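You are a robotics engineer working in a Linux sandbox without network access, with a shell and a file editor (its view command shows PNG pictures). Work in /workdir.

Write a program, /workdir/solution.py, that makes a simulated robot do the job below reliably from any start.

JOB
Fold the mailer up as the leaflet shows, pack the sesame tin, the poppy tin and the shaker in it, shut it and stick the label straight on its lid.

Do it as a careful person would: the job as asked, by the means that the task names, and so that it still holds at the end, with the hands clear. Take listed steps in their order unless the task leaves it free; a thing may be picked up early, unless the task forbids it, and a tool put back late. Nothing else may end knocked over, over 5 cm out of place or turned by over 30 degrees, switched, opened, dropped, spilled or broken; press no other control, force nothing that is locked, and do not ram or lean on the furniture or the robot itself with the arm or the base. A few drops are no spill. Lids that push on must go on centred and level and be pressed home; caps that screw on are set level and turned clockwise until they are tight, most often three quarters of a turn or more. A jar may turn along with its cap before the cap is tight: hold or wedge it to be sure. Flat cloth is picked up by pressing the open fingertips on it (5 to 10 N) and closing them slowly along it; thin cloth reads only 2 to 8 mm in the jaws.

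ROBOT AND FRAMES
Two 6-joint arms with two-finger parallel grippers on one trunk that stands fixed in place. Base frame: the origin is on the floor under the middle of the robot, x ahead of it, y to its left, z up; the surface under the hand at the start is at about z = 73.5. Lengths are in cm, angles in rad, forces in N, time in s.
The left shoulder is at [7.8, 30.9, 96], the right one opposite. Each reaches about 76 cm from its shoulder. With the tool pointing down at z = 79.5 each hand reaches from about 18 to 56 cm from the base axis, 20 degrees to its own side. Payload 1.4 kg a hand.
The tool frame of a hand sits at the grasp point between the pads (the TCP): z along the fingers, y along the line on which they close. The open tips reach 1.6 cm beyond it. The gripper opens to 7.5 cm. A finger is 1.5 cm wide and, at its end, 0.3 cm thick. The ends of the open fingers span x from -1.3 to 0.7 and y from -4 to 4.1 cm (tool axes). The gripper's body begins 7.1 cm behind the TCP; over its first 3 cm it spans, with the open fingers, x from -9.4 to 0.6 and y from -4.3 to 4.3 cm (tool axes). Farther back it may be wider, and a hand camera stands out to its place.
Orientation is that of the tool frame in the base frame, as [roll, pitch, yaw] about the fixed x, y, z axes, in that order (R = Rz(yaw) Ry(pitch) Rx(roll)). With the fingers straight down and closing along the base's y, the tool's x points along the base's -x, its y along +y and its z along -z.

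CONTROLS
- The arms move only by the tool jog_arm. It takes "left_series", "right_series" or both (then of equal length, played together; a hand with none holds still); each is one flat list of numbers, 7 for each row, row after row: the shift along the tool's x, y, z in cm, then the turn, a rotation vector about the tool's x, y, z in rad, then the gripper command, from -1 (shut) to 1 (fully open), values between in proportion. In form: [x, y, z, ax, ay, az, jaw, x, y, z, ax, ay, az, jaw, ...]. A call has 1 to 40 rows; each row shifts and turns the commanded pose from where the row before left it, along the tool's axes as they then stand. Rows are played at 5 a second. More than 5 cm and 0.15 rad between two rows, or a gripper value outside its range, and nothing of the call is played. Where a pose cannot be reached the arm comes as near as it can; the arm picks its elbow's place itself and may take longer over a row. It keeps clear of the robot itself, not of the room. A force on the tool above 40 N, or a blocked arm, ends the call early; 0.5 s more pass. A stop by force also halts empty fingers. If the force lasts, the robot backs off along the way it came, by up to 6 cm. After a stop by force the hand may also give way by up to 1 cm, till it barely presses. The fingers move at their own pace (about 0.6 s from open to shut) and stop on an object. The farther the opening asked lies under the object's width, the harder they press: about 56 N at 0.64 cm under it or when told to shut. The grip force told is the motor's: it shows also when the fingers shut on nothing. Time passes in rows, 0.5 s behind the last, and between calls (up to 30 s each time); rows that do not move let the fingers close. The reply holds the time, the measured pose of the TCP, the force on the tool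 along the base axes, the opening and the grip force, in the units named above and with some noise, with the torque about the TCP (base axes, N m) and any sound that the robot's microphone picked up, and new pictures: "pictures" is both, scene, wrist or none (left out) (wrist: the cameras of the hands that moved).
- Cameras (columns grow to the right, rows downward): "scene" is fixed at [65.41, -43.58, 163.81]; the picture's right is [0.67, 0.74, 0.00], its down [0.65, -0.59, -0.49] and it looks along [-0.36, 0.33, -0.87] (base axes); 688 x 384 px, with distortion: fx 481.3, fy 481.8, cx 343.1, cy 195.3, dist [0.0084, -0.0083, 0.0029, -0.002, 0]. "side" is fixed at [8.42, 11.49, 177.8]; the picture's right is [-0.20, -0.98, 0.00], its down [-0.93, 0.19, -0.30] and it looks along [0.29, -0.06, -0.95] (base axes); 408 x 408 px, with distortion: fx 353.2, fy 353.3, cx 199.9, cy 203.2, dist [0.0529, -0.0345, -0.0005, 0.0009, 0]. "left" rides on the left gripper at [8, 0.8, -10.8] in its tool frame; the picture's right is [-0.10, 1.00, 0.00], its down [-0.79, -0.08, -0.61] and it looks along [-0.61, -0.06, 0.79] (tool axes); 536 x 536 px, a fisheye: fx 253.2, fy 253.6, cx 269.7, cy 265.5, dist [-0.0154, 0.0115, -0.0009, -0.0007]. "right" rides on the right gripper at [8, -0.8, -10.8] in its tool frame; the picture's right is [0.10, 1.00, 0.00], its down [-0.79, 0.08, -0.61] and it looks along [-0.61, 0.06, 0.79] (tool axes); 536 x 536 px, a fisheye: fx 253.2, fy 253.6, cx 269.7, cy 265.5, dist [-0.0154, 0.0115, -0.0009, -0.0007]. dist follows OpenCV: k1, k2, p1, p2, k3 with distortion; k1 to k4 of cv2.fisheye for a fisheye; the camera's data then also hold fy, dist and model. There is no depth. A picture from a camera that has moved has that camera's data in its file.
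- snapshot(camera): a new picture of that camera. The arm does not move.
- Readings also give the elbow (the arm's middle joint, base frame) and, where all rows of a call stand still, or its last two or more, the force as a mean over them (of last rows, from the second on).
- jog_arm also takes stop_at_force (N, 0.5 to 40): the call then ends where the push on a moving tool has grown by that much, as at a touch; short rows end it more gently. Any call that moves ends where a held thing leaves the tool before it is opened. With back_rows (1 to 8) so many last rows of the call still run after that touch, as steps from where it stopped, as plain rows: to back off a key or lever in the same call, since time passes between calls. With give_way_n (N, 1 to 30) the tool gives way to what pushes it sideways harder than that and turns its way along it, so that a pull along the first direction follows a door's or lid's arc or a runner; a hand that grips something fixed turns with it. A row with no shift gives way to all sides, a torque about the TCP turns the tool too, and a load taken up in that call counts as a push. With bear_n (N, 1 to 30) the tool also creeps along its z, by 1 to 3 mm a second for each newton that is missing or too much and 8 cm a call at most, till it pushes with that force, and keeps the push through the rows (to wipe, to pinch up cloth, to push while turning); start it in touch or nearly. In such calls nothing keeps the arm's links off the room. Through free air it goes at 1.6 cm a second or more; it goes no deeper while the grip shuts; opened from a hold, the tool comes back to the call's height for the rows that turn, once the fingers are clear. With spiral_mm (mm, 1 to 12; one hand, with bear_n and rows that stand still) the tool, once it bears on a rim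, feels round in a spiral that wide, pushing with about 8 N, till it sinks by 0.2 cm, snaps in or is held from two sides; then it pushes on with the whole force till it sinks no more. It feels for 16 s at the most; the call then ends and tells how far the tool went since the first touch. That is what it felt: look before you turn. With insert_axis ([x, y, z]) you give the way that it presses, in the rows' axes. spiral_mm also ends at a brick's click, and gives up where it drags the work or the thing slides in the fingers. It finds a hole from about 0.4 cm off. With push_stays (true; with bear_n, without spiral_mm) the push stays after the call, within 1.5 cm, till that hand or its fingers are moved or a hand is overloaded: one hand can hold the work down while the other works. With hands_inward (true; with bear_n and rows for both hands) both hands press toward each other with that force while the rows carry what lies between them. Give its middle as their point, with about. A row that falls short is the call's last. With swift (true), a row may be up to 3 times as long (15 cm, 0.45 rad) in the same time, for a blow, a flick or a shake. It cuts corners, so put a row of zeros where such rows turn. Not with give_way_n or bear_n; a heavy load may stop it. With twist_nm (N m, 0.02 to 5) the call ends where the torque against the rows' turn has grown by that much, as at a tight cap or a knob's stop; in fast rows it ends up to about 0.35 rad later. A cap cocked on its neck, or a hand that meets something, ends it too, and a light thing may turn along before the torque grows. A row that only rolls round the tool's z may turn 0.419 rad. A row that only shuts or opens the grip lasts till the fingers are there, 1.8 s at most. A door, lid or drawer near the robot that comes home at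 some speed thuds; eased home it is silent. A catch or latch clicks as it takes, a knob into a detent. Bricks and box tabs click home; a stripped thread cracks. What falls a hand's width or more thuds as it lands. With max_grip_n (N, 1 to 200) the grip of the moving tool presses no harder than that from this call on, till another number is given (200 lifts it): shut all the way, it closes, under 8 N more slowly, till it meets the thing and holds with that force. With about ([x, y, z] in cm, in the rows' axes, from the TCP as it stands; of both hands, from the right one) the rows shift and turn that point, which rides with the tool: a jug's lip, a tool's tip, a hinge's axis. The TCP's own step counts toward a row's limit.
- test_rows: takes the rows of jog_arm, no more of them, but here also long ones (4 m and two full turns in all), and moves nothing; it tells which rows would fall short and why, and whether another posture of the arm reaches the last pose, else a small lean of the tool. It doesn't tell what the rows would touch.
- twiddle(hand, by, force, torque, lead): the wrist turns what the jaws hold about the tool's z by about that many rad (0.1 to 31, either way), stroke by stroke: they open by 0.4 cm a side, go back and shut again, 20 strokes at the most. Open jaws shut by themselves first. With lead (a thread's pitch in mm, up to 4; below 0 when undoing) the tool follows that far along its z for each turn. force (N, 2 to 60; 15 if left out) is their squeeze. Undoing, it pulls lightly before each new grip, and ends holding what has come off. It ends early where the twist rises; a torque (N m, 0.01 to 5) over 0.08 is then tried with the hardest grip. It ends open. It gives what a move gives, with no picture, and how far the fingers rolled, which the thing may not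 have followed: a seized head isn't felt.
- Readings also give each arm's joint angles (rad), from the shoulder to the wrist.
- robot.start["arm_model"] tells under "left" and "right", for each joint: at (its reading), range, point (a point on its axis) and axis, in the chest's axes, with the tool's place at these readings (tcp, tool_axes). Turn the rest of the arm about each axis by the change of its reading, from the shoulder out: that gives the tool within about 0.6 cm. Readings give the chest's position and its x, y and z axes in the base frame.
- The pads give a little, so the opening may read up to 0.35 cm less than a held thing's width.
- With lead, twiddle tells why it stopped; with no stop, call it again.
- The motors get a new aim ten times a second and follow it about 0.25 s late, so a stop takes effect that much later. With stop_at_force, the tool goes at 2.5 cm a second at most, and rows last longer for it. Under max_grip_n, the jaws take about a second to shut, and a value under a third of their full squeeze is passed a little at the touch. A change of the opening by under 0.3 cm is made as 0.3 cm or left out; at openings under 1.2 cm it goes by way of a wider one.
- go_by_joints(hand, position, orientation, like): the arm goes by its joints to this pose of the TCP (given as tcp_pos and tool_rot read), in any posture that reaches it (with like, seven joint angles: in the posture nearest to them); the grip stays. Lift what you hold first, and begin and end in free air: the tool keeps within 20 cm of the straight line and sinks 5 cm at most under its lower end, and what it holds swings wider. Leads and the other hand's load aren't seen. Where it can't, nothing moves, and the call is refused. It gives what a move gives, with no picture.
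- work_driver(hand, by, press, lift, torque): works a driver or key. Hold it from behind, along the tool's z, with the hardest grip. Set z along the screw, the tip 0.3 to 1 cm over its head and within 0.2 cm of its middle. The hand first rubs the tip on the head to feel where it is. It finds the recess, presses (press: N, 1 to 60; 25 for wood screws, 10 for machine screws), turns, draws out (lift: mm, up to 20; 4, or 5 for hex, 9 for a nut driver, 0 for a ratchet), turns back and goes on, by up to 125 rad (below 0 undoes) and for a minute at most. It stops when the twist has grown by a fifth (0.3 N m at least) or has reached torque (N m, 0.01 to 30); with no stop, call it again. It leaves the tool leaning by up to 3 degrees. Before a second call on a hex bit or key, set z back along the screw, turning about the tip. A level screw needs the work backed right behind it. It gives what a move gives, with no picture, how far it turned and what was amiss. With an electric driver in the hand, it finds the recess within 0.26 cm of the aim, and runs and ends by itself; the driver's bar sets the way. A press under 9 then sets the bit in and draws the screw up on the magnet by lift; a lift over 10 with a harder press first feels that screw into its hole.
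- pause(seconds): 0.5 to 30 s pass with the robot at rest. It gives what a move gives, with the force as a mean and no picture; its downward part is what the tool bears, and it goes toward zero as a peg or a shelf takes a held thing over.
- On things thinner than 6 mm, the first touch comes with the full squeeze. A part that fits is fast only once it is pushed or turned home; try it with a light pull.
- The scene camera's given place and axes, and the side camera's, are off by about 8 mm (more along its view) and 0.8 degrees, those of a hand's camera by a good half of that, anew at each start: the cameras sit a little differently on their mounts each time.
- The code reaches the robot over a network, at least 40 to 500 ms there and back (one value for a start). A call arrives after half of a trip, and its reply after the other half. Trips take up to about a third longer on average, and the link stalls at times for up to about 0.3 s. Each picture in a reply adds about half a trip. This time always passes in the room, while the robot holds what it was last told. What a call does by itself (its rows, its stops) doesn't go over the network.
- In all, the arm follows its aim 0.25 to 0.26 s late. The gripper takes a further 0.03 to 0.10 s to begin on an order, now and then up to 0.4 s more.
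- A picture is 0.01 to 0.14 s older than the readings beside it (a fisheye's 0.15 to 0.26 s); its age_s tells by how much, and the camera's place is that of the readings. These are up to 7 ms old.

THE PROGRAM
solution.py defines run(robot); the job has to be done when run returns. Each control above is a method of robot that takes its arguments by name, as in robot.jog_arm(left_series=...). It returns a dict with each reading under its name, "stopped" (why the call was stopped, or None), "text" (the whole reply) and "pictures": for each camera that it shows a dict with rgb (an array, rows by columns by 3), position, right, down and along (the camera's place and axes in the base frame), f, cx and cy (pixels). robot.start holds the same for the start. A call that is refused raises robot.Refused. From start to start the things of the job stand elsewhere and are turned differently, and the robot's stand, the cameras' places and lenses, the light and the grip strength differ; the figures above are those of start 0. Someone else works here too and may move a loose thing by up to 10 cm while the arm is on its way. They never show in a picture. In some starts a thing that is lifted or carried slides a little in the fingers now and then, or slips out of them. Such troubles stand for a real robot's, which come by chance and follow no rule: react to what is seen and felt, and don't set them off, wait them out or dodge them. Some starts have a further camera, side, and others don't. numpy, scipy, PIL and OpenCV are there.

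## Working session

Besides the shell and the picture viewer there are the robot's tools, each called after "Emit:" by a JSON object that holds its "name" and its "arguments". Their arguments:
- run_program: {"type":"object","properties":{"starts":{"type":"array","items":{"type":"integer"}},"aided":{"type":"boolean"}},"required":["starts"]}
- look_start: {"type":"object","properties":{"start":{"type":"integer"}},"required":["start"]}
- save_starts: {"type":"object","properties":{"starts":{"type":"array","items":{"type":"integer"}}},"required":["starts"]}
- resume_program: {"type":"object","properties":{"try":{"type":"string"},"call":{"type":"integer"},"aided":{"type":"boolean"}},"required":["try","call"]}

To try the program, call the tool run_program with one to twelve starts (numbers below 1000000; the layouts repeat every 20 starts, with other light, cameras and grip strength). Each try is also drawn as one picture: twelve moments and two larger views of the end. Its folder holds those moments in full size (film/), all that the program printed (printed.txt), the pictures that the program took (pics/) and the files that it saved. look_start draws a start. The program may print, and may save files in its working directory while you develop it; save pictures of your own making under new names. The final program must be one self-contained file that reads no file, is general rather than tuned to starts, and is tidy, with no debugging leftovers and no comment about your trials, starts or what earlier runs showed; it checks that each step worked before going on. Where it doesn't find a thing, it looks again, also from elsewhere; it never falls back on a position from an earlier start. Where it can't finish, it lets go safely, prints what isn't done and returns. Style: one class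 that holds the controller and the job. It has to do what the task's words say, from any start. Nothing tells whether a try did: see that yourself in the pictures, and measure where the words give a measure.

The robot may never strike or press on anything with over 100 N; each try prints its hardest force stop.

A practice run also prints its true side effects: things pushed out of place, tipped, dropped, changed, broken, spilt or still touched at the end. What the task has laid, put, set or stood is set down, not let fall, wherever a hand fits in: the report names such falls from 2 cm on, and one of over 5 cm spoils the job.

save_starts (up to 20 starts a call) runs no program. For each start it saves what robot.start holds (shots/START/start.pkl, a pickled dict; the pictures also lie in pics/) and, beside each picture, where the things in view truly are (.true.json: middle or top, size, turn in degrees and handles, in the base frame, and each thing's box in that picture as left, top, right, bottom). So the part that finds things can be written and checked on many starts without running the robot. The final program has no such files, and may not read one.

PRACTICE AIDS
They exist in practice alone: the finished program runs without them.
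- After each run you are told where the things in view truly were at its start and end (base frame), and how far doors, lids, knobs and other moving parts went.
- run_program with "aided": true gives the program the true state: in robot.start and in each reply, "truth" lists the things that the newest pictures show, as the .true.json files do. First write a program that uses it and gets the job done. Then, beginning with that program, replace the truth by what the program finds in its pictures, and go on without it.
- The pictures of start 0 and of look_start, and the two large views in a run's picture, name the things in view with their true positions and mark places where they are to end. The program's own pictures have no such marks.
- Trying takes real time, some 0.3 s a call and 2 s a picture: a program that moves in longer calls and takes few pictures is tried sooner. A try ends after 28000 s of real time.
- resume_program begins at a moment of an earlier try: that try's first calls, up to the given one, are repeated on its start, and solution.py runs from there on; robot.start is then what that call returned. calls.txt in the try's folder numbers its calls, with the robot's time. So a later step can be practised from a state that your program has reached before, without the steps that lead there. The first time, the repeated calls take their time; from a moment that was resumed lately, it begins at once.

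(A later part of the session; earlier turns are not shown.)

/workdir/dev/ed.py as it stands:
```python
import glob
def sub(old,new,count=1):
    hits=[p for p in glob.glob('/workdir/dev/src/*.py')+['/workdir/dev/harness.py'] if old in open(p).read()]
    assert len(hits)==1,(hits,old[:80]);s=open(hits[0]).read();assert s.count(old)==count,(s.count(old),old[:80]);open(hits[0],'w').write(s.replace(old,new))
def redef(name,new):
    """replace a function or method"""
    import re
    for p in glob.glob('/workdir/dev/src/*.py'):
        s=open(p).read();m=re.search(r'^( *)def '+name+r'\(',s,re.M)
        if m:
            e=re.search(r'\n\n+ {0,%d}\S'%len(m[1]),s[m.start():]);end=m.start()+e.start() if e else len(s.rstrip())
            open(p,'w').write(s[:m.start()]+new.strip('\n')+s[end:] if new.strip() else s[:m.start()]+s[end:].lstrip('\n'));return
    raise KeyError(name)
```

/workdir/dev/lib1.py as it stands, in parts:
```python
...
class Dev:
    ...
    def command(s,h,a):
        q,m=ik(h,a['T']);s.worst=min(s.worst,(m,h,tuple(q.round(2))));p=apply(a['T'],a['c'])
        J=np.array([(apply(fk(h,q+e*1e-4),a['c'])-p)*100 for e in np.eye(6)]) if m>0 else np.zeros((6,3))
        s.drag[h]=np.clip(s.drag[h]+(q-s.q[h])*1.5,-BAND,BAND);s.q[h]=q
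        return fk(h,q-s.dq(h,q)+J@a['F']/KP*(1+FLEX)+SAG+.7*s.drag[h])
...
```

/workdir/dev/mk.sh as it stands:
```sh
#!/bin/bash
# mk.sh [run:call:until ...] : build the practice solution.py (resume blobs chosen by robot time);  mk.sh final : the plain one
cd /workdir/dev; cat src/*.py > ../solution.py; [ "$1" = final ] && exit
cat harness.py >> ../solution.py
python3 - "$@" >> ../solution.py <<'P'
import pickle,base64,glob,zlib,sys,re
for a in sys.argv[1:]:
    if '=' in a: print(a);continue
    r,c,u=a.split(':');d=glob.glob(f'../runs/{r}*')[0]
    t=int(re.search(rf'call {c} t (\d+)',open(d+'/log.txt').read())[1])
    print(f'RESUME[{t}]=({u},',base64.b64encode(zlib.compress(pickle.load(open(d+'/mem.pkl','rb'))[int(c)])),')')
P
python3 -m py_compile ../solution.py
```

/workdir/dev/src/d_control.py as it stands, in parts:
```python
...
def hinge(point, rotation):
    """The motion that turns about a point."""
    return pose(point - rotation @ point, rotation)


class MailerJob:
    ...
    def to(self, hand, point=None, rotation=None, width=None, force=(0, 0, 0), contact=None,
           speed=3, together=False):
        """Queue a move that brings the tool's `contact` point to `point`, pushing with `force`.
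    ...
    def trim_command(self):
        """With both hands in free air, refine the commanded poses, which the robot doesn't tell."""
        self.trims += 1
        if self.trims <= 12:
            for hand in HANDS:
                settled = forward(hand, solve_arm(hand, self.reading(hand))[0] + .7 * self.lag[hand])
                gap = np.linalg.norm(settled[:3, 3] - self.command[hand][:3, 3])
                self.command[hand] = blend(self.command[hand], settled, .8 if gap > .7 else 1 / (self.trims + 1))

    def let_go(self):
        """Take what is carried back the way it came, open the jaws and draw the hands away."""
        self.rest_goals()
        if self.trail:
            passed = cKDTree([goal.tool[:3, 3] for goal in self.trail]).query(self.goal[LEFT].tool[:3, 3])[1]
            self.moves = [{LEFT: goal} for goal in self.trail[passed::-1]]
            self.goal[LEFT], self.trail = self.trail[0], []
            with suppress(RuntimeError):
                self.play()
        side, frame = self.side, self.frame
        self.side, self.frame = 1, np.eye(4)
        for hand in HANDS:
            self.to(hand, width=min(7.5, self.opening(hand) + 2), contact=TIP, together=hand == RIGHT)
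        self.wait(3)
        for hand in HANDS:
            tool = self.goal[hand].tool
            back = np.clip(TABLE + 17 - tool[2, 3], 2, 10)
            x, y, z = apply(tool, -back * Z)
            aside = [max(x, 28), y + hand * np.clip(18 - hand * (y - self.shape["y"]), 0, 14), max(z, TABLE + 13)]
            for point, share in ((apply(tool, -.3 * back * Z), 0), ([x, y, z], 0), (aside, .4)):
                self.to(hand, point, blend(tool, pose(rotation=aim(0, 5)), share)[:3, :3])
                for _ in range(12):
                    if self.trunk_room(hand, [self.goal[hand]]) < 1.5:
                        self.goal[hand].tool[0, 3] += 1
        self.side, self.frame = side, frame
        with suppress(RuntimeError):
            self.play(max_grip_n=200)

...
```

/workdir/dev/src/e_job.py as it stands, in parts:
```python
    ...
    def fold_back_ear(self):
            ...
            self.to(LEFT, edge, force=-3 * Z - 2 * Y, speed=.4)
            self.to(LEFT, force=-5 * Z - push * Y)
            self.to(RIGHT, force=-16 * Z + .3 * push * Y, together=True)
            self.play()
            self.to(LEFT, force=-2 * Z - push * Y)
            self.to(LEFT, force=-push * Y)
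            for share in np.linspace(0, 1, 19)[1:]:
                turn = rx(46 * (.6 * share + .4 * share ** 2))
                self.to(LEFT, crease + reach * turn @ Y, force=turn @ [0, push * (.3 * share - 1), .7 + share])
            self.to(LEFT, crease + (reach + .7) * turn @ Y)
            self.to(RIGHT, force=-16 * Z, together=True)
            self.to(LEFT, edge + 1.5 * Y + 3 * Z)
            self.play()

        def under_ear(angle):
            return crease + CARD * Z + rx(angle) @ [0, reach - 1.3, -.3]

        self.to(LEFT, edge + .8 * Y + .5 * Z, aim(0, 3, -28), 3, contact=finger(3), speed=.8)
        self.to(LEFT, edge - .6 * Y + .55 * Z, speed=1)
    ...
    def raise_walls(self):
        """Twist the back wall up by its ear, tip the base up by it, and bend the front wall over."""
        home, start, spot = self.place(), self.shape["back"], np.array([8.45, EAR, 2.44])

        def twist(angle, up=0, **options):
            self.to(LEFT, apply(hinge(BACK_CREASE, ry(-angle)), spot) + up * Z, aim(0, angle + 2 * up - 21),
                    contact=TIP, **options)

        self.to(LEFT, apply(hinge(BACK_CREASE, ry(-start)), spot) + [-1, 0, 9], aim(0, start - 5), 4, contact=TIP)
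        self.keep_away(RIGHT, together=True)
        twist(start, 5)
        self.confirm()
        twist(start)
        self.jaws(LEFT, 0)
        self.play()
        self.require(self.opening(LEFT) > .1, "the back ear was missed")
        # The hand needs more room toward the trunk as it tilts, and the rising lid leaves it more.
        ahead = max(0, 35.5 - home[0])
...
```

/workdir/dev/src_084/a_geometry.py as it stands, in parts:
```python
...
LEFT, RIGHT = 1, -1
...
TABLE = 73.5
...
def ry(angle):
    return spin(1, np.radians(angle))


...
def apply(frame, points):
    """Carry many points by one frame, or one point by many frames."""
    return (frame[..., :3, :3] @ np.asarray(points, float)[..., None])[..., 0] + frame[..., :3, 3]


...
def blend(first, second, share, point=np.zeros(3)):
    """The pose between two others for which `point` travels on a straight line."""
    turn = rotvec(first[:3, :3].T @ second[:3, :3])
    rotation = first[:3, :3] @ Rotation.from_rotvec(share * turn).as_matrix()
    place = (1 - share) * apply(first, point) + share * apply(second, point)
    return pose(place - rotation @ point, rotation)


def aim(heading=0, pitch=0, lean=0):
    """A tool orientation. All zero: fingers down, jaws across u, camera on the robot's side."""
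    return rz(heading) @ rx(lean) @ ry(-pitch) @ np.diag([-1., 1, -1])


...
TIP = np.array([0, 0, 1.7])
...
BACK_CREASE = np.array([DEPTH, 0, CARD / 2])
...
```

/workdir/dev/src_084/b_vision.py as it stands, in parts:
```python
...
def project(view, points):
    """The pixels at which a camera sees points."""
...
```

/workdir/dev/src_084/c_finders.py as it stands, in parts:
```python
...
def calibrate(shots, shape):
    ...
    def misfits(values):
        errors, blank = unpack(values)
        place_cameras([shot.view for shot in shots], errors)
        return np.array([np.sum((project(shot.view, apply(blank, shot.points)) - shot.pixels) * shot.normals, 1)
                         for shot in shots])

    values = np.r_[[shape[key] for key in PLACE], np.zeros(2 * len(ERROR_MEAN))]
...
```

```bash
cd /workdir/dev; grep -H "slipped out" ../runs/*/log.txt | cut -c1-150; echo; grep -hE "^[0-9]+ (check_held|pick_up|put_in|release|take_label|lay_label|confirm|approach).*left the tool" ../runs/*/log.txt | cut -c1-150 | head; echo; grep -hE "^[0-9]+ [a-z_]+ !!" ../runs/08[24]*/log.txt | sed -E 's/^[0-9]+ //; s/row [0-9]+//' | cut -c1-110 | sort | uniq -c | sort -rn | head -20
```

```text
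125 confirm !! stopped in row 5 (right hand): the held thing left the tool; the commanded pose is now the measured one [-1.3, 1.0, -0.2] [-0.8, -1.8, 
24 check_held !! stopped in row 6 (left hand): the held thing left the tool; the commanded pose is now the measured one [-1.8, 0.8, -0.2] l [  3.6 -27
108 confirm !! stopped in row 13 (left hand): the held thing left the tool; the commanded pose is now the measured one [-0.7, 1.3, 0.4] [0.9, 0.3, -0.

      2 tuck_flap !! stopped in  (right hand): the held thing left the tool; the commanded pose is now the measured on
      2 seat_tabs !! heard: click, click r [  0.  -10.4   0.6] e [ 0.   0.1 -0.4] w 0.9 RIW=97 RWT=83
      2 seat_tabs !! heard: click, click l [ 0.1 10.5  0.8] e [ 0.1 -0.  -0.2] w 0.9 LIW=98 LWT=83
      2 seat_tabs !! heard: click, click l [ 0.1 10.4  0.8] e [ 0.1 -0.1 -0.2] w 0.9 LIW=97 LWT=83
      2 fold_back_ear !! stopped in  (left hand): the force on the tool passed its limit at 40 N (the readings are fro
      2 crease_flap !! stopped in  (right hand): the arm was blocked; the commanded pose is now the measured one [0.4,
      1 seat_tabs !! stopped in  (right hand): the held thing left the tool; the commanded pose is now the measured on
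      1 seat_tabs !! heard: click, click stopped in  (right hand): the force on the tool passed its limit at 40 N (the
      1 seat_tabs !! heard: click, click r [-0.1 -9.9  0.6] e [-0.1  0.6 -0.4] w 0.9 RIW=99 RWT=81
      1 seat_tabs !! heard: click, click r [ -0.2 -10.8   0.8] e [-0.2 -0.3 -0.2] w 0.9 RIW=97 RWT=84
      1 seat_tabs !! heard: click, click r [ -0.2 -10.4   0.7] e [-0.2  0.1 -0.3] w 0.9 RIW=98 RWT=83
      1 seat_tabs !! heard: click, click r [ -0.2 -10.3   0.5] e [-0.2  0.2 -0.5] w 0.9 RIW=96 RWT=84
      1 seat_tabs !! heard: click, click r [ -0.1 -10.4   0.9] e [-0.1  0.1 -0.1] w 0.9 RIW=98 RWT=82
      1 seat_tabs !! heard: click, click r [ -0.1 -10.4   0.6] e [-0.1  0.1 -0.4] w 0.9 RIW=97 RWT=83
      1 seat_tabs !! heard: click, click r [ -0.1 -10.3   0.7] e [-0.1  0.2 -0.3] w 0.9 RIW=98 RWT=82
      1 seat_tabs !! heard: click, click r [ -0.1 -10.3   0.4] e [-0.1  0.2 -0.6] w 0.9 RIW=96 RWT=84
      1 seat_tabs !! heard: click, click r [ -0.1 -10.3   0.4] e [-0.1  0.2 -0.6] w 0.9 RIW=93 RWT=88
      1 seat_tabs !! heard: click, click r [ -0.  -10.6   0.7] e [-0.  -0.1 -0.3] w 0.9 M=(41.6,7.9,-1,0) RIW=95 RWT=8
      1 seat_tabs !! heard: click, click r [ -0.  -10.3   0.8] e [-0.   0.2 -0.2] w 0.9 RIW=97 RWT=84
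      1 seat_tabs !! heard: click, click r [  0.3 -10.5   0.9] e [ 0.3 -0.  -0.1] w 0.9 RIW=97 RWT=84
```

```bash
cd /workdir/dev; for f in $(grep -lE "^[0-9]+ (check_held|pick_up|put_in|release|take_label|lay_label|confirm|approach).*left the tool" ../runs/*/log.txt); do echo $f; grep -E -B2 -A6 "^[0-9]+ (check_held|pick_up|put_in|release|take_label|lay_label|confirm|approach).*left the tool" $f | sed 's/; the commanded pose is now the measured one//' | cut -c1-260; done
```

```text
../runs/062_start4/log.txt
  SEE 391 0.95 [ 45.2  -7.9 -64.6] err [-0.3 -0.7 -0.6] L=29~1/29 TF=88~15/44
  PLACE [41.  8. -6.] 0.0 [4.9 2.3 6.1 9.  9.  9.  9.  6.9 9.  9. ]
125 confirm !! stopped in row 5 (right hand): the held thing left the tool [-1.3, 1.0, -0.2] [-0.8, -1.8, 0.2] l [-37.8  10.2  13.7] e [-0.1 -0.5 -0.3] w 7.0 r [ -6.6 -12.8  11.7] e [-0.9 -7.8  3.2] w 4.5 L=60 M=(39.2,-9.6,-53,0) TF=-1 poppyt=(40.6,-9.6,75,0) 
126 confirm l [-37.8  10.4  13.9] e [-0.1 -0.3 -0.1] w 7.0 r [-6.1 -4.  11. ] e [-0.5  1.   2.5] w 4.5 L=64 M=(46.5,-7.2,-59,0) TF=-4 poppyt=(47.9,-7.4,75,0) sesame=(42.4,-11.6,75,0) shaker=(52.7,-3,75.5,0)
  SEE 320 0.77 [ 46.2  -7.7 -59.7] err [-0.3 -0.5 -0.7]
127 hold_front r [-5.9  2.8  8.2] e [-0.2  5.3  5.2] w 0.2 L=92 M=(50.8,-4.8,-65,0) TF=-91 poppyt=(51.9,-5.3,75,0) sesame=(46.1,-9.1,75,0) shaker=(56.1,-2.9,75.5,0)
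128 act l [-1.9 24.1 14.8] e [ 0.1  0.1 -0.2] w 7.0 r [ -5.7 -12.   12. ] e [0.2 0.9 0.1] w 3.0 L=60 M=(39.9,4.1,-4,0) RLW=99 TF=-47 poppyt=(41.3,5.1,75,0) sesame=(41.8,-2.1,75,0) shaker=(41,10.1,75.5,0)
129 act l [-5.1 19.7 13.9] e [ 0.   0.1 -0.1] w 7.0 r [ -1.3 -19.9  13.9] e [-0.4  0.3 -0.1] w 7.0 L=49 M=(42.1,0.2,11,0) poppyt=(43.1,1.4,75,0) sesame=(45.6,-5.5,75,0) shaker=(41.5,6.3,75.5,0)
  SEE 382 0.81 [41.7 -0.  10.2] err [-0.4 -0.2 -0.8]
../runs/063_start22/log.txt
22 pick_up l [-0.   0.1  6.8] e [-0.   0.1 -0.2] w 7.4 r [-27.5 -42.   14. ] e [-0. -0. -0.] w 6.9
23 check_held l [-0.   0.1  6.6] e [-0.   0.1 -0.2] w 5.3 sesame=(65.3,16.1,78.8,0)
24 check_held !! stopped in row 6 (left hand): the held thing left the tool [-1.8, 0.8, -0.2] l [  3.6 -27.    6.9] e [  3.6 -27.    4.5] w 3.9 sesame=(59.5,20.2,74.7,0)
25 check_held l [-0.2  0.1  2.4] e [-0.2  0.1 -0.1] w 3.9 r [-38.5 -56.2  14. ] e [-0. -0. -0.] w 6.9
  FAIL set the sesame tin aside the sesame tin isn't in the hand
26 let_go l [-5.   1.   7.7] e [-0.2 -0.1  0. ] w 5.9 r [-42.1 -59.   18.9] e [-0.  -0.1  0.1] w 7.5
27 act l [ 9.9 24.6 14.1] e [-0.   0.   0.1] w 6.8 r [ -9.3 -10.5  13.8] e [-0.1  0.  -0.2] w 7.1
  SEE 516 0.97 [ 41.1 -12.3  28.6] err [ 0.1 -0.1 -0.4]
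28 pick_up l [-0.1  0.1  6.9] e [-0.1  0.1 -0.1] w 7.4 r [-21.8 -46.   13.8] e [-0.1 -0.  -0.2] w 7.1
../runs/063_start27/log.txt
106 pick_up l [-0.1 -0.1  6.6] e [-0.1 -0.1 -0.4] w 7.3 r [  5.5 -62.   14.1] e [-0.1 -0.3  0.1] w 7.0 poppys=(38.9,77.5,75.2,0)
107 check_held l [-0.  -0.1  4.2] e [-0.  -0.1 -0.2] w 5.2 poppyt=(33.1,49.9,76.8,0)
108 confirm !! stopped in row 13 (left hand): the held thing left the tool [-0.7, 1.3, 0.4] [0.9, 0.3, -0.5] l [-4.8 26.9  4.2] e [-0.8  5.9 -0.3] w 3.9 r [ -3.5 -20.1  14.2] e [-0.2 -0.3  0.2] w 7.0 poppyt=(35.4,37,74.7,0)
109 confirm l [-4.  21.   4.4] e [-0.  -0.  -0.1] w 3.9 r [ -3.6 -20.1  14.1] e [-0.3 -0.3  0.1] w 7.0
  SEE 224 0.76 [40.9  8.1  2.2] err [ 0.2 -0.   0.2]
  FAIL pack the poppy tin the poppy tin isn't in the hand
110 let_go l [-5.4 23.7 10.8] e [0.2 0.  0.2] w 5.9 r [ -5.2 -20.2  19. ] e [-0.  -0.1  0.1] w 7.5
111 act l [-2.2 20.2 14. ] e [ 0.1  0.1 -0. ] w 7.1 r [ -3.9 -20.   13.8] e [-0.1 -0.2 -0.2] w 7.2
  SEE 360 0.97 [40.8  8.   2.1] err [ 0.1 -0.1  0.1]
```

```bash
cd /workdir/dev; cat > p.py <<'EOF'
from ed import *
sub('''        return np.array([np.sum((project(shot.view, apply(blank, shot.points)) - shot.pixels) * shot.normals, 1)
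                         for shot in shots])
''','''        return np.sum([(project(shot.view, apply(blank, shot.points)) - shot.pixels) * shot.normals
                       for shot in shots], 2)
''')
sub('''                self.command[hand] = blend(self.command[hand], settled, .8 if gap > .7 else 1 / (self.trims + 1))
''','''                trust = .8 if gap > .7 else 1 / (self.trims + 1)
                self.command[hand] = blend(self.command[hand], settled, trust)
''')
sub('''            aside = [max(x, 28), y + hand * np.clip(18 - hand * (y - self.shape["y"]), 0, 14), max(z, TABLE + 13)]
''','''            outward = np.clip(18 - hand * (y - self.shape["y"]), 0, 14)
            aside = [max(x, 28), y + hand * outward, max(z, TABLE + 13)]
''')
sub('''                self.to(LEFT, crease + reach * turn @ Y, force=turn @ [0, push * (.3 * share - 1), .7 + share])
''','''                self.to(LEFT, crease + reach * turn @ Y,
                        force=turn @ [0, push * (.3 * share - 1), .7 + share])
''')
sub('''        self.to(LEFT, apply(hinge(BACK_CREASE, ry(-start)), spot) + [-1, 0, 9], aim(0, start - 5), 4, contact=TIP)
''','''        over = apply(hinge(BACK_CREASE, ry(-start)), spot) + [-1, 0, 9]
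        self.to(LEFT, over, aim(0, start - 5), 4, contact=TIP)
''')
EOF
python3 p.py; ./mk.sh; rm -rf src_088; cp -r src src_088
```

```text
(no output)
```

Emit:
{"name": "run_program", "arguments": {"starts": [22,27,121,123], "aided": true}}

```text
start 22: the program ran to its end; ended at 854 s after 171 calls; force stops 1, the hardest at 40 N; side effects: none; picture: runs/088_start22/film.png
truly, at the start (base frame, cm): mailer middle [41.0, -12.2, 73.6], turned -61.0 degrees; sesame tin middle [65.4, 16.0, 74.7], turned 112.0 degrees; mailer inside top [41.4, -12.0, 73.8], turned -61.0 degrees; poppy tin middle [49.6, 25.2, 74.7], turned -139.0 degrees; shaker middle [59.8, 31.4, 75.2], turned -37.0 degrees; label middle [39.8, -41.1, 81.0], turned -62.0 degrees; mailer front wall middle [33.6, -16.3, 73.6], turned to 0.0 degrees (shut 90.0, open 0.0); mailer left front ear middle [27.4, -4.9, 73.6], turned to -0.0 degrees (shut 90.0, open 0.0); mailer left outer wall middle [34.4, -0.2, 73.6], turned to 0.0 degrees (shut 90.0, open 0.0); mailer left wall top middle [32.8, 2.6, 73.6], turned to 0.0 degrees (shut 90.0, open 0.0); mailer left inner wall middle [31.3, 5.4, 73.6], turned to 0.0 degrees (shut 90.0, open 0.0); mailer back wall middle [48.5, -8.1, 73.6], turned to -0.0 degrees (shut 90.0, open 0.0); mailer left back ear middle [42.1, 3.2, 73.6], turned to 0.0 degrees (shut 90.0, open 0.0); mailer right front ear middle [40.0, -27.6, 73.6], turned to -0.0 degrees (shut 90.0, open 0.0); mailer right outer wall middle [47.7, -24.2, 73.6], turned to 0.0 degrees (shut 90.0, open 0.0); mailer right wall top middle [49.3, -27.1, 73.6], turned to 0.0 degrees (shut 90.0, open 0.0)
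truly, at the end (base frame, cm): mailer middle [44.2, 5.3, 73.6], turned -63.0 degrees; sesame tin middle [47.5, 1.1, 75.0], turned 65.0 degrees; mailer inside top [44.5, 5.4, 73.8], turned -63.0 degrees; poppy tin middle [45.1, 6.5, 75.0], turned 162.0 degrees; shaker middle [41.8, 11.2, 75.5], turned -102.0 degrees; label middle [45.4, 3.5, 79.4], turned -64.0 degrees; mailer left wall top middle [39.4, 14.6, 79.5], turned to 80.4 degrees (shut 90.0, open 0.0); mailer left back ear middle [42.1, 16.0, 76.4], turned to 89.5 degrees (shut 90.0, open 0.0); mailer right wall top middle [49.0, -4.1, 79.5], turned to 83.6 degrees (shut 90.0, open 0.0); mailer left outer wall middle [39.2, 14.9, 76.6], turned to 89.6 degrees (shut 90.0, open 0.0); mailer left inner wall middle [39.5, 14.3, 76.7], turned to 98.8 degrees (shut 90.0, open 0.0); mailer left lid wing middle [40.0, 13.6, 77.1], turned to 100.7 degrees (shut 90.0, open 0.0); mailer left front ear middle [36.5, 13.1, 76.4], turned to 89.6 degrees (shut 90.0, open 0.0); mailer right outer wall middle [49.2, -4.4, 76.6], turned to 89.6 degrees (shut 90.0, open 0.0); mailer right inner wall middle [48.8, -3.8, 76.7], turned to 95.7 degrees (shut 90.0, open 0.0); mailer right lid wing middle [48.5, -3.0, 77.1], turned to 100.5 degrees (shut 90.0, open 0.0)
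truly, parts that move: mailer front wall turns from 90 (shut) to 0 (open) degrees: 0 at the start, 0 to 156.5 on the way, 89.3 at the end; mailer left front ear turns from 90 (shut) to 0 (open) degrees: -0 at the start, -54.4 to 172 on the way, 89.6 at the end; mailer left outer wall turns from 90 (shut) to 0 (open) degrees: 0 at the start, -1.4 to 90.2 on the way, 89.6 at the end; mailer left wall top turns from 90 (shut) to 0 (open) degrees: 0 at the start, 0 to 84 on the way, 80.4 at the end; mailer left inner wall turns from 90 (shut) to 0 (open) degrees: 0 at the start, 0 to 110.8 on the way, 98.8 at the end; mailer back wall turns from 90 (shut) to 0 (open) degrees: -0 at the start, -0 to 91.3 on the way, 91.1 at the end; mailer left back ear turns from 90 (shut) to 0 (open) degrees: 0 at the start, 0 to 92.6 on the way, 89.5 at the end; mailer right front ear turns from 90 (shut) to 0 (open) degrees: -0 at the start, -54.4 to 172.1 on the way, 89.5 at the end
While trying to set the sesame tin aside: stopped in row 29 (left hand): the force on the tool passed its limit at 40 N (the readings are from after the stop); the commanded pose is now the measured one

start 27: the program ran to its end; ended at 847 s after 166 calls; force stops 0; side effects: none; picture: runs/088_start27/film.png
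truly, at the start (base frame, cm): mailer middle [28.1, -4.4, 73.6], turned -114.0 degrees; sesame tin middle [63.5, 10.9, 74.7], turned 111.0 degrees; mailer inside top [28.4, -4.5, 73.8], turned -114.0 degrees; poppy tin middle [34.5, 29.2, 74.7], turned 3.0 degrees; shaker middle [50.5, 25.4, 75.2], turned 52.0 degrees; label middle [47.5, -36.8, 81.0], turned -83.0 degrees; mailer left wall top middle [34.9, 11.2, 73.6], turned to 0.0 degrees (shut 90.0, open 0.0); mailer back wall middle [35.9, -7.8, 73.6], turned to -0.0 degrees (shut 90.0, open 0.0); mailer left outer wall middle [33.6, 8.2, 73.6], turned to 0.0 degrees (shut 90.0, open 0.0); mailer left front ear middle [25.5, 10.9, 73.6], turned to -0.0 degrees (shut 90.0, open 0.0); mailer left inner wall middle [36.1, 14.1, 73.6], turned to 0.0 degrees (shut 90.0, open 0.0); mailer right back ear middle [30.6, -19.6, 73.6], turned to 0.0 degrees (shut 90.0, open 0.0); mailer right outer wall middle [22.6, -17.0, 73.6], turned to 0.0 degrees (shut 90.0, open 0.0); mailer lid middle [43.6, -11.1, 73.6], turned to -0.0 degrees (shut 90.0, open 0.0); mailer left back ear middle [41.0, 4.2, 73.6], turned to 0.0 degrees (shut 90.0, open 0.0); mailer right lid wing middle [38.9, -22.0, 73.6], turned to 0.0 degrees (shut 90.0, open 0.0)
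truly, at the end (base frame, cm): mailer middle [44.0, 5.5, 73.6], turned -63.0 degrees; sesame tin middle [48.0, 1.1, 75.0], turned 66.0 degrees; mailer inside top [44.3, 5.7, 73.8], turned -63.0 degrees; poppy tin middle [45.0, 6.7, 75.0], turned -53.0 degrees; label middle [45.0, 3.7, 79.4], turned -63.0 degrees; mailer left wall top middle [39.2, 14.9, 79.5], turned to 82.5 degrees (shut 90.0, open 0.0); mailer left back ear middle [42.0, 16.3, 76.4], turned to 89.5 degrees (shut 90.0, open 0.0); mailer left outer wall middle [39.0, 15.2, 76.6], turned to 89.6 degrees (shut 90.0, open 0.0); mailer left inner wall middle [39.4, 14.6, 76.7], turned to 96.8 degrees (shut 90.0, open 0.0); mailer left lid wing middle [39.8, 13.9, 77.1], turned to 100.8 degrees (shut 90.0, open 0.0); mailer right front ear middle [45.9, -5.3, 76.4], turned to 89.7 degrees (shut 90.0, open 0.0); mailer right wall top middle [48.7, -3.8, 79.5], turned to 82.9 degrees (shut 90.0, open 0.0); mailer left front ear middle [36.4, 13.5, 76.4], turned to 89.6 degrees (shut 90.0, open 0.0); mailer right outer wall middle [48.9, -4.1, 76.6], turned to 89.6 degrees (shut 90.0, open 0.0); mailer right inner wall middle [48.6, -3.5, 76.7], turned to 96.3 degrees (shut 90.0, open 0.0); mailer right lid wing middle [48.2, -2.7, 77.1], turned to 100.4 degrees (shut 90.0, open 0.0)
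truly, parts that move: mailer left wall top turns from 90 (shut) to 0 (open) degrees: 0 at the start, 0 to 85.3 on the way, 82.5 at the end; mailer back wall turns from 90 (shut) to 0 (open) degrees: -0 at the start, -0 to 92.4 on the way, 91.1 at the end; mailer left outer wall turns from 90 (shut) to 0 (open) degrees: 0 at the start, 0 to 90.4 on the way, 89.6 at the end; mailer left front ear turns from 90 (shut) to 0 (open) degrees: -0 at the start, -48.7 to 172.1 on the way, 89.6 at the end; mailer left inner wall turns from 90 (shut) to 0 (open) degrees: 0 at the start, -0.1 to 110.7 on the way, 96.8 at the end; mailer right back ear turns from 90 (shut) to 0 (open) degrees: 0 at the start, 0 to 91.4 on the way, 89.5 at the end; mailer right outer wall turns from 90 (shut) to 0 (open) degrees: 0 at the start, 0 to 90 on the way, 89.6 at the end; mailer lid turns from 90 (shut) to 0 (open) degrees: -0 at the start, -1 to 91.3 on the way, 91.3 at the end

start 121: the program ran to its end; ended at 887 s after 170 calls; force stops 1, the hardest at 40 N; side effects: none; picture: runs/088_start121/film.png
truly, at the start (base frame, cm): mailer middle [25.5, 11.0, 73.6], turned -90.0 degrees; sesame tin middle [57.1, 25.4, 74.7], turned -97.0 degrees; mailer inside top [25.9, 11.0, 73.8], turned -90.0 degrees; poppy tin middle [54.5, 40.0, 74.7], turned 159.0 degrees; shaker middle [36.0, 33.9, 75.2], turned 44.0 degrees; label middle [40.8, -25.2, 81.0], turned -64.0 degrees; mailer right outer wall middle [25.5, -2.7, 73.6], turned to 0.0 degrees (shut 90.0, open 0.0); mailer right back ear middle [34.0, -1.9, 73.6], turned to 0.0 degrees (shut 90.0, open 0.0); mailer right wall top middle [25.6, -5.9, 73.6], turned to 0.0 degrees (shut 90.0, open 0.0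); mailer left inner wall middle [25.4, 31.2, 73.6], turned to 0.0 degrees (shut 90.0, open 0.0); mailer left wall top middle [25.4, 28.0, 73.6], turned to 0.0 degrees (shut 90.0, open 0.0); mailer right inner wall middle [25.6, -9.1, 73.6], turned to 0.0 degrees (shut 90.0, open 0.0); mailer right front ear middle [17.1, -2.0, 73.6], turned to -0.0 degrees (shut 90.0, open 0.0); mailer back wall middle [34.0, 11.1, 73.6], turned to -0.0 degrees (shut 90.0, open 0.0); mailer left outer wall middle [25.4, 24.8, 73.6], turned to 0.0 degrees (shut 90.0, open 0.0); mailer left back ear middle [33.8, 24.1, 73.6], turned to 0.0 degrees (shut 90.0, open 0.0)
truly, at the end (base frame, cm): mailer middle [44.3, 5.4, 73.6], turned -63.0 degrees; sesame tin middle [47.9, 0.9, 75.0], turned -157.0 degrees; poppy tin middle [45.1, 6.7, 75.0], turned 85.0 degrees; shaker middle [41.8, 11.2, 75.5], turned -27.0 degrees; label middle [45.5, 3.3, 79.4], turned -63.0 degrees; mailer left wall top middle [39.6, 14.8, 79.5], turned to 82.8 degrees (shut 90.0, open 0.0); label feeder middle [44.2, -23.5, 77.2], turned -64.0 degrees; mailer left back ear middle [42.3, 16.2, 76.4], turned to 89.5 degrees (shut 90.0, open 0.0); mailer left outer wall middle [39.4, 15.1, 76.6], turned to 89.6 degrees (shut 90.0, open 0.0); mailer left inner wall middle [39.7, 14.4, 76.7], turned to 96.4 degrees (shut 90.0, open 0.0); mailer right front ear middle [46.3, -5.4, 76.4], turned to 89.6 degrees (shut 90.0, open 0.0); mailer left lid wing middle [40.2, 13.7, 77.1], turned to 102.4 degrees (shut 90.0, open 0.0); mailer right wall top middle [49.1, -4.0, 79.5], turned to 83.1 degrees (shut 90.0, open 0.0); mailer left front ear middle [36.7, 13.3, 76.4], turned to 89.7 degrees (shut 90.0, open 0.0);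 mailer right outer wall middle [49.3, -4.3, 76.6], turned to 89.6 degrees (shut 90.0, open 0.0); mailer right inner wall middle [48.9, -3.6, 76.7], turned to 96.1 degrees (shut 90.0, open 0.0)
truly, parts that move: mailer right outer wall turns from 90 (shut) to 0 (open) degrees: 0 at the start, 0 to 90.4 on the way, 89.6 at the end; mailer right back ear turns from 90 (shut) to 0 (open) degrees: 0 at the start, 0 to 91.6 on the way, 89.5 at the end; mailer right wall top turns from 90 (shut) to 0 (open) degrees: 0 at the start, 0 to 98.8 on the way, 83.1 at the end; mailer left inner wall turns from 90 (shut) to 0 (open) degrees: 0 at the start, 0 to 107.6 on the way, 96.4 at the end; mailer left wall top turns from 90 (shut) to 0 (open) degrees: 0 at the start, 0 to 86.1 on the way, 82.8 at the end; mailer right inner wall turns from 90 (shut) to 0 (open) degrees: 0 at the start, 0 to 104.2 on the way, 96.1 at the end; mailer right front ear turns from 90 (shut) to 0 (open) degrees: -0 at the start, -46.5 to 172.1 on the way, 89.6 at the end; mailer back wall turns from 90 (shut) to 0 (open) degrees: -0 at the start, -0 to 92.4 on the way, 91 at the end
While trying to fold the right back ear: stopped in row 16 (left hand): the force on the tool passed its limit at 40 N (the readings are from after the stop); the commanded pose is now the measured one

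start 123: the program ran to its end; ended at 800 s after 157 calls; force stops 0; side effects: none; picture: runs/088_start123/film.png
truly, at the start (base frame, cm): mailer middle [28.7, -6.7, 73.6], turned -89.0 degrees; sesame tin middle [53.0, 17.8, 74.7], turned 170.0 degrees; mailer inside top [29.1, -6.7, 73.8], turned -89.0 degrees; poppy tin middle [34.6, 28.9, 74.7], turned 106.0 degrees; shaker middle [47.1, 31.3, 75.2], turned 161.0 degrees; label middle [49.4, -38.8, 81.0], turned -71.0 degrees; mailer right outer wall middle [29.0, -20.5, 73.6], turned to 0.0 degrees (shut 90.0, open 0.0); mailer right back ear middle [37.4, -19.5, 73.6], turned to 0.0 degrees (shut 90.0, open 0.0); mailer back wall middle [37.3, -6.6, 73.6], turned to -0.0 degrees (shut 90.0, open 0.0); mailer right wall top middle [29.1, -23.7, 73.6], turned to 0.0 degrees (shut 90.0, open 0.0); mailer right front ear middle [20.6, -19.9, 73.6], turned to -0.0 degrees (shut 90.0, open 0.0); mailer right inner wall middle [29.1, -26.9, 73.6], turned to 0.0 degrees (shut 90.0, open 0.0); mailer front wall middle [20.2, -6.9, 73.6], turned to -0.0 degrees (shut 90.0, open 0.0); mailer left inner wall middle [28.3, 13.4, 73.6], turned to 0.0 degrees (shut 90.0, open 0.0); mailer right lid wing middle [46.0, -18.2, 73.6], turned to 0.0 degrees (shut 90.0, open 0.0); mailer left wall top middle [28.4, 10.3, 73.6], turned to 0.0 degrees (shut 90.0, open 0.0)
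truly, at the end (base frame, cm): mailer middle [43.9, 5.4, 73.6], turned -63.0 degrees; sesame tin middle [47.7, 1.1, 75.0], turned 123.0 degrees; mailer inside top [44.2, 5.6, 73.8], turned -63.0 degrees; poppy tin middle [44.6, 6.4, 75.0], turned 45.0 degrees; shaker middle [41.7, 10.9, 75.5], turned 97.0 degrees; label middle [45.3, 3.4, 79.4], turned -62.0 degrees; mailer left wall top middle [39.0, 14.7, 79.5], turned to 82.7 degrees (shut 90.0, open 0.0); mailer left back ear middle [41.8, 16.1, 76.4], turned to 89.5 degrees (shut 90.0, open 0.0); mailer right front ear middle [45.9, -5.4, 76.4], turned to 89.6 degrees (shut 90.0, open 0.0); mailer right wall top middle [48.7, -3.9, 79.5], turned to 82.6 degrees (shut 90.0, open 0.0); mailer left outer wall middle [38.8, 15.0, 76.6], turned to 89.6 degrees (shut 90.0, open 0.0); mailer left inner wall middle [39.2, 14.4, 76.7], turned to 96.6 degrees (shut 90.0, open 0.0); mailer left lid wing middle [39.7, 13.6, 77.1], turned to 103.2 degrees (shut 90.0, open 0.0); mailer right outer wall middle [48.9, -4.2, 76.6], turned to 89.6 degrees (shut 90.0, open 0.0); mailer left front ear middle [36.2, 13.2, 76.4], turned to 89.7 degrees (shut 90.0, open 0.0); mailer right inner wall middle [48.5, -3.6, 76.7], turned to 96.6 degrees (shut 90.0, open 0.0)
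truly, parts that move: mailer right outer wall turns from 90 (shut) to 0 (open) degrees: 0 at the start, 0 to 90 on the way, 89.6 at the end; mailer right back ear turns from 90 (shut) to 0 (open) degrees: 0 at the start, 0 to 91.6 on the way, 89.5 at the end; mailer back wall turns from 90 (shut) to 0 (open) degrees: -0 at the start, -0 to 91.3 on the way, 91 at the end; mailer right wall top turns from 90 (shut) to 0 (open) degrees: 0 at the start, 0 to 84.5 on the way, 82.6 at the end; mailer right front ear turns from 90 (shut) to 0 (open) degrees: -0 at the start, -51.6 to 172.1 on the way, 89.6 at the end; mailer right inner wall turns from 90 (shut) to 0 (open) degrees: 0 at the start, 0 to 111.7 on the way, 96.6 at the end; mailer front wall turns from 90 (shut) to 0 (open) degrees: -0 at the start, -0 to 155.7 on the way, 89.4 at the end; mailer left inner wall turns from 90 (shut) to 0 (open) degrees: 0 at the start, 0 to 111.1 on the way, 96.6 at the end
```

```bash
cd /workdir/dev; sed -n '/^== 1 /,/^== 2 /p' ../runs/088_start22/log.txt | sed 's/(the readings.*measured one//' | cut -c1-250; grep -E -B2 -A1 "fold_back_ear !!" ../runs/088_start121/log.txt ../runs/084_start184/log.txt -h | sed 's/(the readings.*measured one//' | cut -c1-250; grep -h "^== 3" -A1 ../runs/088_start121/log.txt ../runs/084_start184/log.txt | cut -c1-120
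```

```text
== 1 clear the table call 11 t 45 73
12 search l [-0.   0.1  7. ] e [-0.   0.1 -0. ] w 7.5 r [-21.8 -57.4  14. ] e [-0. -0. -0.] w 6.9
13 pick_up l [-0.2  0.1  2.2] e [-0.2  0.1 -0.2] w 4.3 shaker=(59.8,31.6,75.2,0)
14 check_held l [-0.1  0.1  3.8] e [-0.1  0.1 -0.1] w 4.3 shaker=(59.8,31.6,76.7,0)
15 check_held l [-0.2  0.1  2.3] e [-0.2  0.1 -0.2] w 4.3 shaker=(53.4,49.3,75.2,1)
16 act l [ 0.2  0.1 12.1] e [0.2 0.1 0.1] w 6.4 shaker=(53.4,49.3,75.2,0)
17 act l [ 9.9 24.6 14.1] e [0.  0.1 0.1] w 7.0 r [ -9.3 -10.6  14. ] e [-0.1  0.  -0. ] w 6.9
  SEE 521 0.96 [ 41.2 -12.3  28.6] err [ 0.2 -0.1 -0.4]
18 search l [-0.1  0.2  7. ] e [-0.1  0.2 -0. ] w 7.3 r [-11.8 -51.2  14. ] e [-0.1 -0.  -0. ] w 6.9
19 pick_up l [-0.2  0.2  2.3] e [-0.2  0.2 -0.1] w 5.3 poppyt=(49.7,25.4,74.7,0)
20 check_held l [-0.2  0.2  3.8] e [-0.2  0.2 -0.1] w 5.3 poppyt=(49.6,25.5,76.1,0)
21 check_held l [0.  0.  2.5] e [0. 0. 0.] w 5.3 poppyt=(43.1,49.3,74.7,1)
22 act l [ 0.2 -0.1 12.1] e [ 0.2 -0.1  0.1] w 7.5 poppyt=(43.1,49.3,74.7,0)
23 act l [10.  24.5 14. ] e [ 0. -0.  0.] w 7.1 r [ -9.3 -10.6  14. ] e [-0.1 -0.  -0. ] w 6.9
  SEE 516 0.96 [ 41.2 -12.3  28.6] err [ 0.2 -0.1 -0.4]
24 search l [0.  0.2 6.9] e [ 0.   0.2 -0.1] w 7.5 r [-27.6 -42.   14. ] e [-0.1 -0.  -0. ] w 6.9
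25 pick_up l [-0.   0.2  2.2] e [-0.   0.2 -0.3] w 5.3 sesame=(65.5,16.3,74.7,0)
26 check_held l [0.1 0.3 5.8] e [ 0.1  0.3 -0. ] w 5.3 sesame=(65.5,16.3,78.2,0)
27 check_held !! stopped in row 29 (left hand): the force on the tool passed its limit at 40 N (the readings are from after the [0.7, 0.4, 0.7] l [-0.4  0.2  2.5] e [-0.4  0.2  0.1] w 5.3 sesame=(32.1,49,74.7,1)
  FAIL set the sesame tin aside stopped in row 29 (left hand): the force on the tool passed its limit at 40 N 
28 let_go l [ -3.7 -47.    2.2] e [-0.3  0.1 -0.3] w 5.3 sesame=(65.3,16.1,74.7,0)
29 let_go l [ -6.6 -41.4  13. ] e [-0.2  0.   0. ] w 7.2 r [-57.6 -55.4  17.4] e [ 0.  -0.1 -0.1] w 7.5
30 act l [ 9.7 24.7 13.9] e [-0.2  0.1 -0.1] w 7.2 r [ -9.3 -10.6  13.8] e [-0.1  0.  -0.2] w 6.9
  SEE 527 0.97 [ 41.2 -12.3  28.6] err [ 0.2 -0.1 -0.4]
31 search l [-0.1  0.1  6.9] e [-0.1  0.1 -0.1] w 7.5 r [-27.6 -42.   13.7] e [-0.2  0.  -0.3] w 6.9
32 pick_up l [-0.1  0.1  2.3] e [-0.1  0.1 -0.1] w 5.3
33 check_held l [-0.2  0.2  5.6] e [-0.2  0.2 -0.2] w 5.3 sesame=(65.1,16.2,78,0)
34 check_held l [0.1 0.1 2.7] e [0.1 0.1 0.2] w 5.3 sesame=(32.5,49.3,74.7,1)
35 act l [ 0.1 -0.  12.1] e [ 0.1 -0.   0.1] w 7.4 sesame=(32.5,49.3,74.7,0)
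36 act l [10.  24.5 14.1] e [0.1 0.  0.1] w 7.1 r [ -9.4 -10.5  13.6] e [-0.1  0.2 -0.4] w 6.9
  SEE 516 0.97 [ 41.2 -12.3  28.7] err [ 0.2 -0.1 -0.3]
== 2 fold the left back ear call 36 t 143 179
35 confirm l [7.9 4.9 1.9] e [-0.1 -0.1 -0.4] w 0.0 r [  7.7 -16.9   1.9] e [-0.3 -0.1 -0.1] w 4.0
  SEE 319 0.8 [25.7 11.   0.3] err [ 0.2 -0.   0.3]
36 fold_back_ear !! stopped in row 16 (left hand): the force on the tool passed its limit at 40 N (the readings are from after the [0.2, 0.5, 0.8] [0.9, -0.3, 0.5] l [7.9 4.6 0.9] e [-0.1 -0.4  0.7] w 0.0 r [  7.7 -16.9   0.4] e [-0.3 -1.1  0.4] w 4.
  FAIL fold the right back ear stopped in row 16 (left hand): the force on the tool passed its limit at 40 N 
--
29 confirm l [7.8 4.9 2. ] e [-0.2 -0.1 -0.3] w 0.0 r [  7.9 -16.8   2. ] e [-0.1  0.  -0. ] w 4.0
  SEE 309 0.82 [27.   7.2 -0.3] err [ 0.2  0.  -0.3]
30 fold_back_ear !! stopped in row 16 (left hand): the force on the tool passed its limit at 40 N (the readings are from after the [0.1, 0.3, 0.5] [2.6, 0.2, -0.7] l [8.  4.5 1. ] e [ 0.  -0.5  0.8] w 0.0 r [  7.7 -16.9   0.3] e [-0.3 -1.1  0.3] w 4.
  FAIL fold the right back ear stopped in row 16 (left hand): the force on the tool passed its limit at 40 N 
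== 3 fold the right back ear call 34 t 136 177
  PLACE [25.5 11.1  0.4] 0.2 [9.  2.5 8.9 5.2 9.  9.  9.  5.5 9.  9.  4.2 9. ]
--
== 3 fold the right back ear call 28 t 108 257
  PLACE [26.9  7.2 -0. ] 0.0 [9.  3.8 9.  6.6 9.  9.  9.  4.5 9.  9.  4.7 9. ]
```

```bash
cd /workdir/dev; ls ../runs | cut -c1-3 | uniq -c | awk '$1>3{printf "%s:%s ", $2,$1}'; echo; grep -HE "left the tool" ../runs/0[678]*/log.txt | sed -E 's/..\/runs\///; s/\/log.txt//; s/!!.*(\((left|right) hand\)).*/\1/' | tr '\n' ';' | cut -c1-2500; echo; diff <(sed -n '/def pick_up/,/def set_aside/p' src_063/e_job.py 2>/dev/null) <(sed -n '/def pick_up/,/def set_aside/p' src/e_job.py) | head -40; ls -d src_*
```

```text
061:4 062:12 063:12 064:12 065:12 067:12 068:12 072:12 073:12 074:12 082:12 084:12 088:4 
062_start2:93 roll_side_wall (right hand);062_start2:94 roll_side_wall (right hand);062_start4:125 confirm (right hand);063_start22:24 check_held (left hand);063_start22:93 roll_side_wall (right hand);063_start23:89 roll_side_wall (left hand);063_start27:108 confirm (left hand);064_start32:96 roll_side_wall (right hand);065_start35:89 roll_side_wall (right hand);065_start43:167 tuck_flap (right hand);065_start44:78 roll_side_wall (left hand);068_start73:83 roll_side_wall (left hand);068_start78:85 roll_side_wall (left hand);070_start43:145 tuck_flap (right hand);072_start90:89 seat_tabs (left hand);072_start97:78 seat_tabs (left hand);073_start135:83 seat_tabs (left hand);073_start135:142 tuck_flap (right hand);073_start136:78 seat_tabs (left hand);073_start139:145 tuck_flap (right hand);074_start143:115 seat_tabs (left hand);074_start144:136 tuck_flap (right hand);074_start151:176 tuck_flap (right hand);074_start155:143 tuck_flap (right hand);082_start156:142 tuck_flap (right hand);082_start164:155 tuck_flap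 (right hand);084_start184:90 seat_tabs (right hand);088_start121:101 seat_tabs (right hand);

0a1,30
>     def pick_up(self, name, grip, height):
>         """The left hand takes a container by its sides and lifts it."""
>         diameter, spot = GOODS[name][0], self.goods[name]
>         self.frame = on_table(*spot)
>         self.to(LEFT, 12 * Z, grip, 7.5, contact=-.4 * X)
>         self.search(LEFT, 7 * Z, lambda views: self.find_goods(views, [name]), f"the {name} is gone")
>         self.require(np.linalg.norm(self.goods[name] - spot) < 2.5, f"the {name} has moved")
>         self.frame = on_table(*self.goods[name])
>         self.to(LEFT, 6 * Z)
>         self.to(LEFT, GRIP_HEIGHT * Z, speed=.8)
>         self.jaws(LEFT, diameter - 1.5)
>         self.play()
>         self.require(abs(self.opening(LEFT) + .15 - diameter) < .5, f"the {name} was missed")
>         self.trail = [self.goal[LEFT]]
>         self.to(LEFT, height * Z, speed=1)
>         self.check_held(name)
> 
>     def check_held(self, name):
>         self.play()
>         if not self.holds(self.opening(LEFT) > GOODS[name][0] - 1.2):
>             self.trail = []
>             raise RuntimeError(f"the {name} slipped out of the hand")
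> 
>     def release(self, name, gap):
>         self.check_held(name)
>         if self.rehearsal is None:
>             self.goods[name], self.trail = apply(self.goal[LEFT].tool, -.4 * X)[:2], []
>         self.jaws(LEFT, GOODS[name][0] + gap)
> 
>     def set_aside(self, name, swept=None):
src_062
src_063b
src_064
src_066
src_068
src_072
src_073
src_074
src_082
src_084
src_088
```

```bash
cd /workdir/dev; sed -n '/def pick_up/,/def set_aside/p' src_062/e_job.py | head -40; grep -n "GRIP_HEIGHT.*=" src_062/*.py src_063b/*.py src_064/*.py | head
```

```text
    def pick_up(self, name, grip, height):
        """The left hand takes a container by its sides and lifts it."""
        diameter, spot = GOODS[name][0], self.goods[name]
        self.frame = on_table(*spot)
        self.to(LEFT, 12 * Z, grip, 7.5, contact=-.4 * X)
        self.to(LEFT, 7 * Z)
        self.photograph()
        if self.rehearsal is None:
            self.require(self.find_goods([self.views[LEFT]], [name]), f"the {name} is gone")
            self.require(np.linalg.norm(self.goods[name] - spot) < 2.5, f"the {name} has moved")
        self.frame = on_table(*self.goods[name])
        self.to(LEFT, 6 * Z)
        self.to(LEFT, GRIP_HEIGHT * Z, speed=.8)
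        self.jaws(LEFT, diameter - 1.5)
        self.to(LEFT, (GRIP_HEIGHT + height) * Z, speed=2)
        self.check_held(name)

    def check_held(self, name):
        self.play()
        self.require(abs(self.opening(LEFT) - GOODS[name][0]) < .8, f"the {name} isn't in the hand")

    def set_aside(self, name, swept=None):
src_062/c_finders.py:9:GRIP_HEIGHT = 2.35
src_062/e_job.py:464:        self.to(LEFT, GRIP_HEIGHT * Z, speed=.8)
src_062/e_job.py:466:        self.to(LEFT, (GRIP_HEIGHT + height) * Z, speed=2)
src_062/e_job.py:490:        self.to(LEFT, (GRIP_HEIGHT + height) * Z, grip, speed=2)
src_062/e_job.py:491:        self.to(LEFT, GRIP_HEIGHT * Z, speed=.7)
src_063b/c_finders.py:9:GRIP_HEIGHT, CARRY_HEIGHT = 2.45, 10.3
src_063b/e_job.py:479:        self.to(LEFT, GRIP_HEIGHT * Z, speed=.8)
src_063b/e_job.py:489:        self.to(LEFT, GRIP_HEIGHT * Z, speed=.7)
src_064/c_finders.py:9:GRIP_HEIGHT, CARRY_HEIGHT = 2.45, 10.3
src_064/e_job.py:489:        self.to(LEFT, GRIP_HEIGHT * Z, speed=.8)
```

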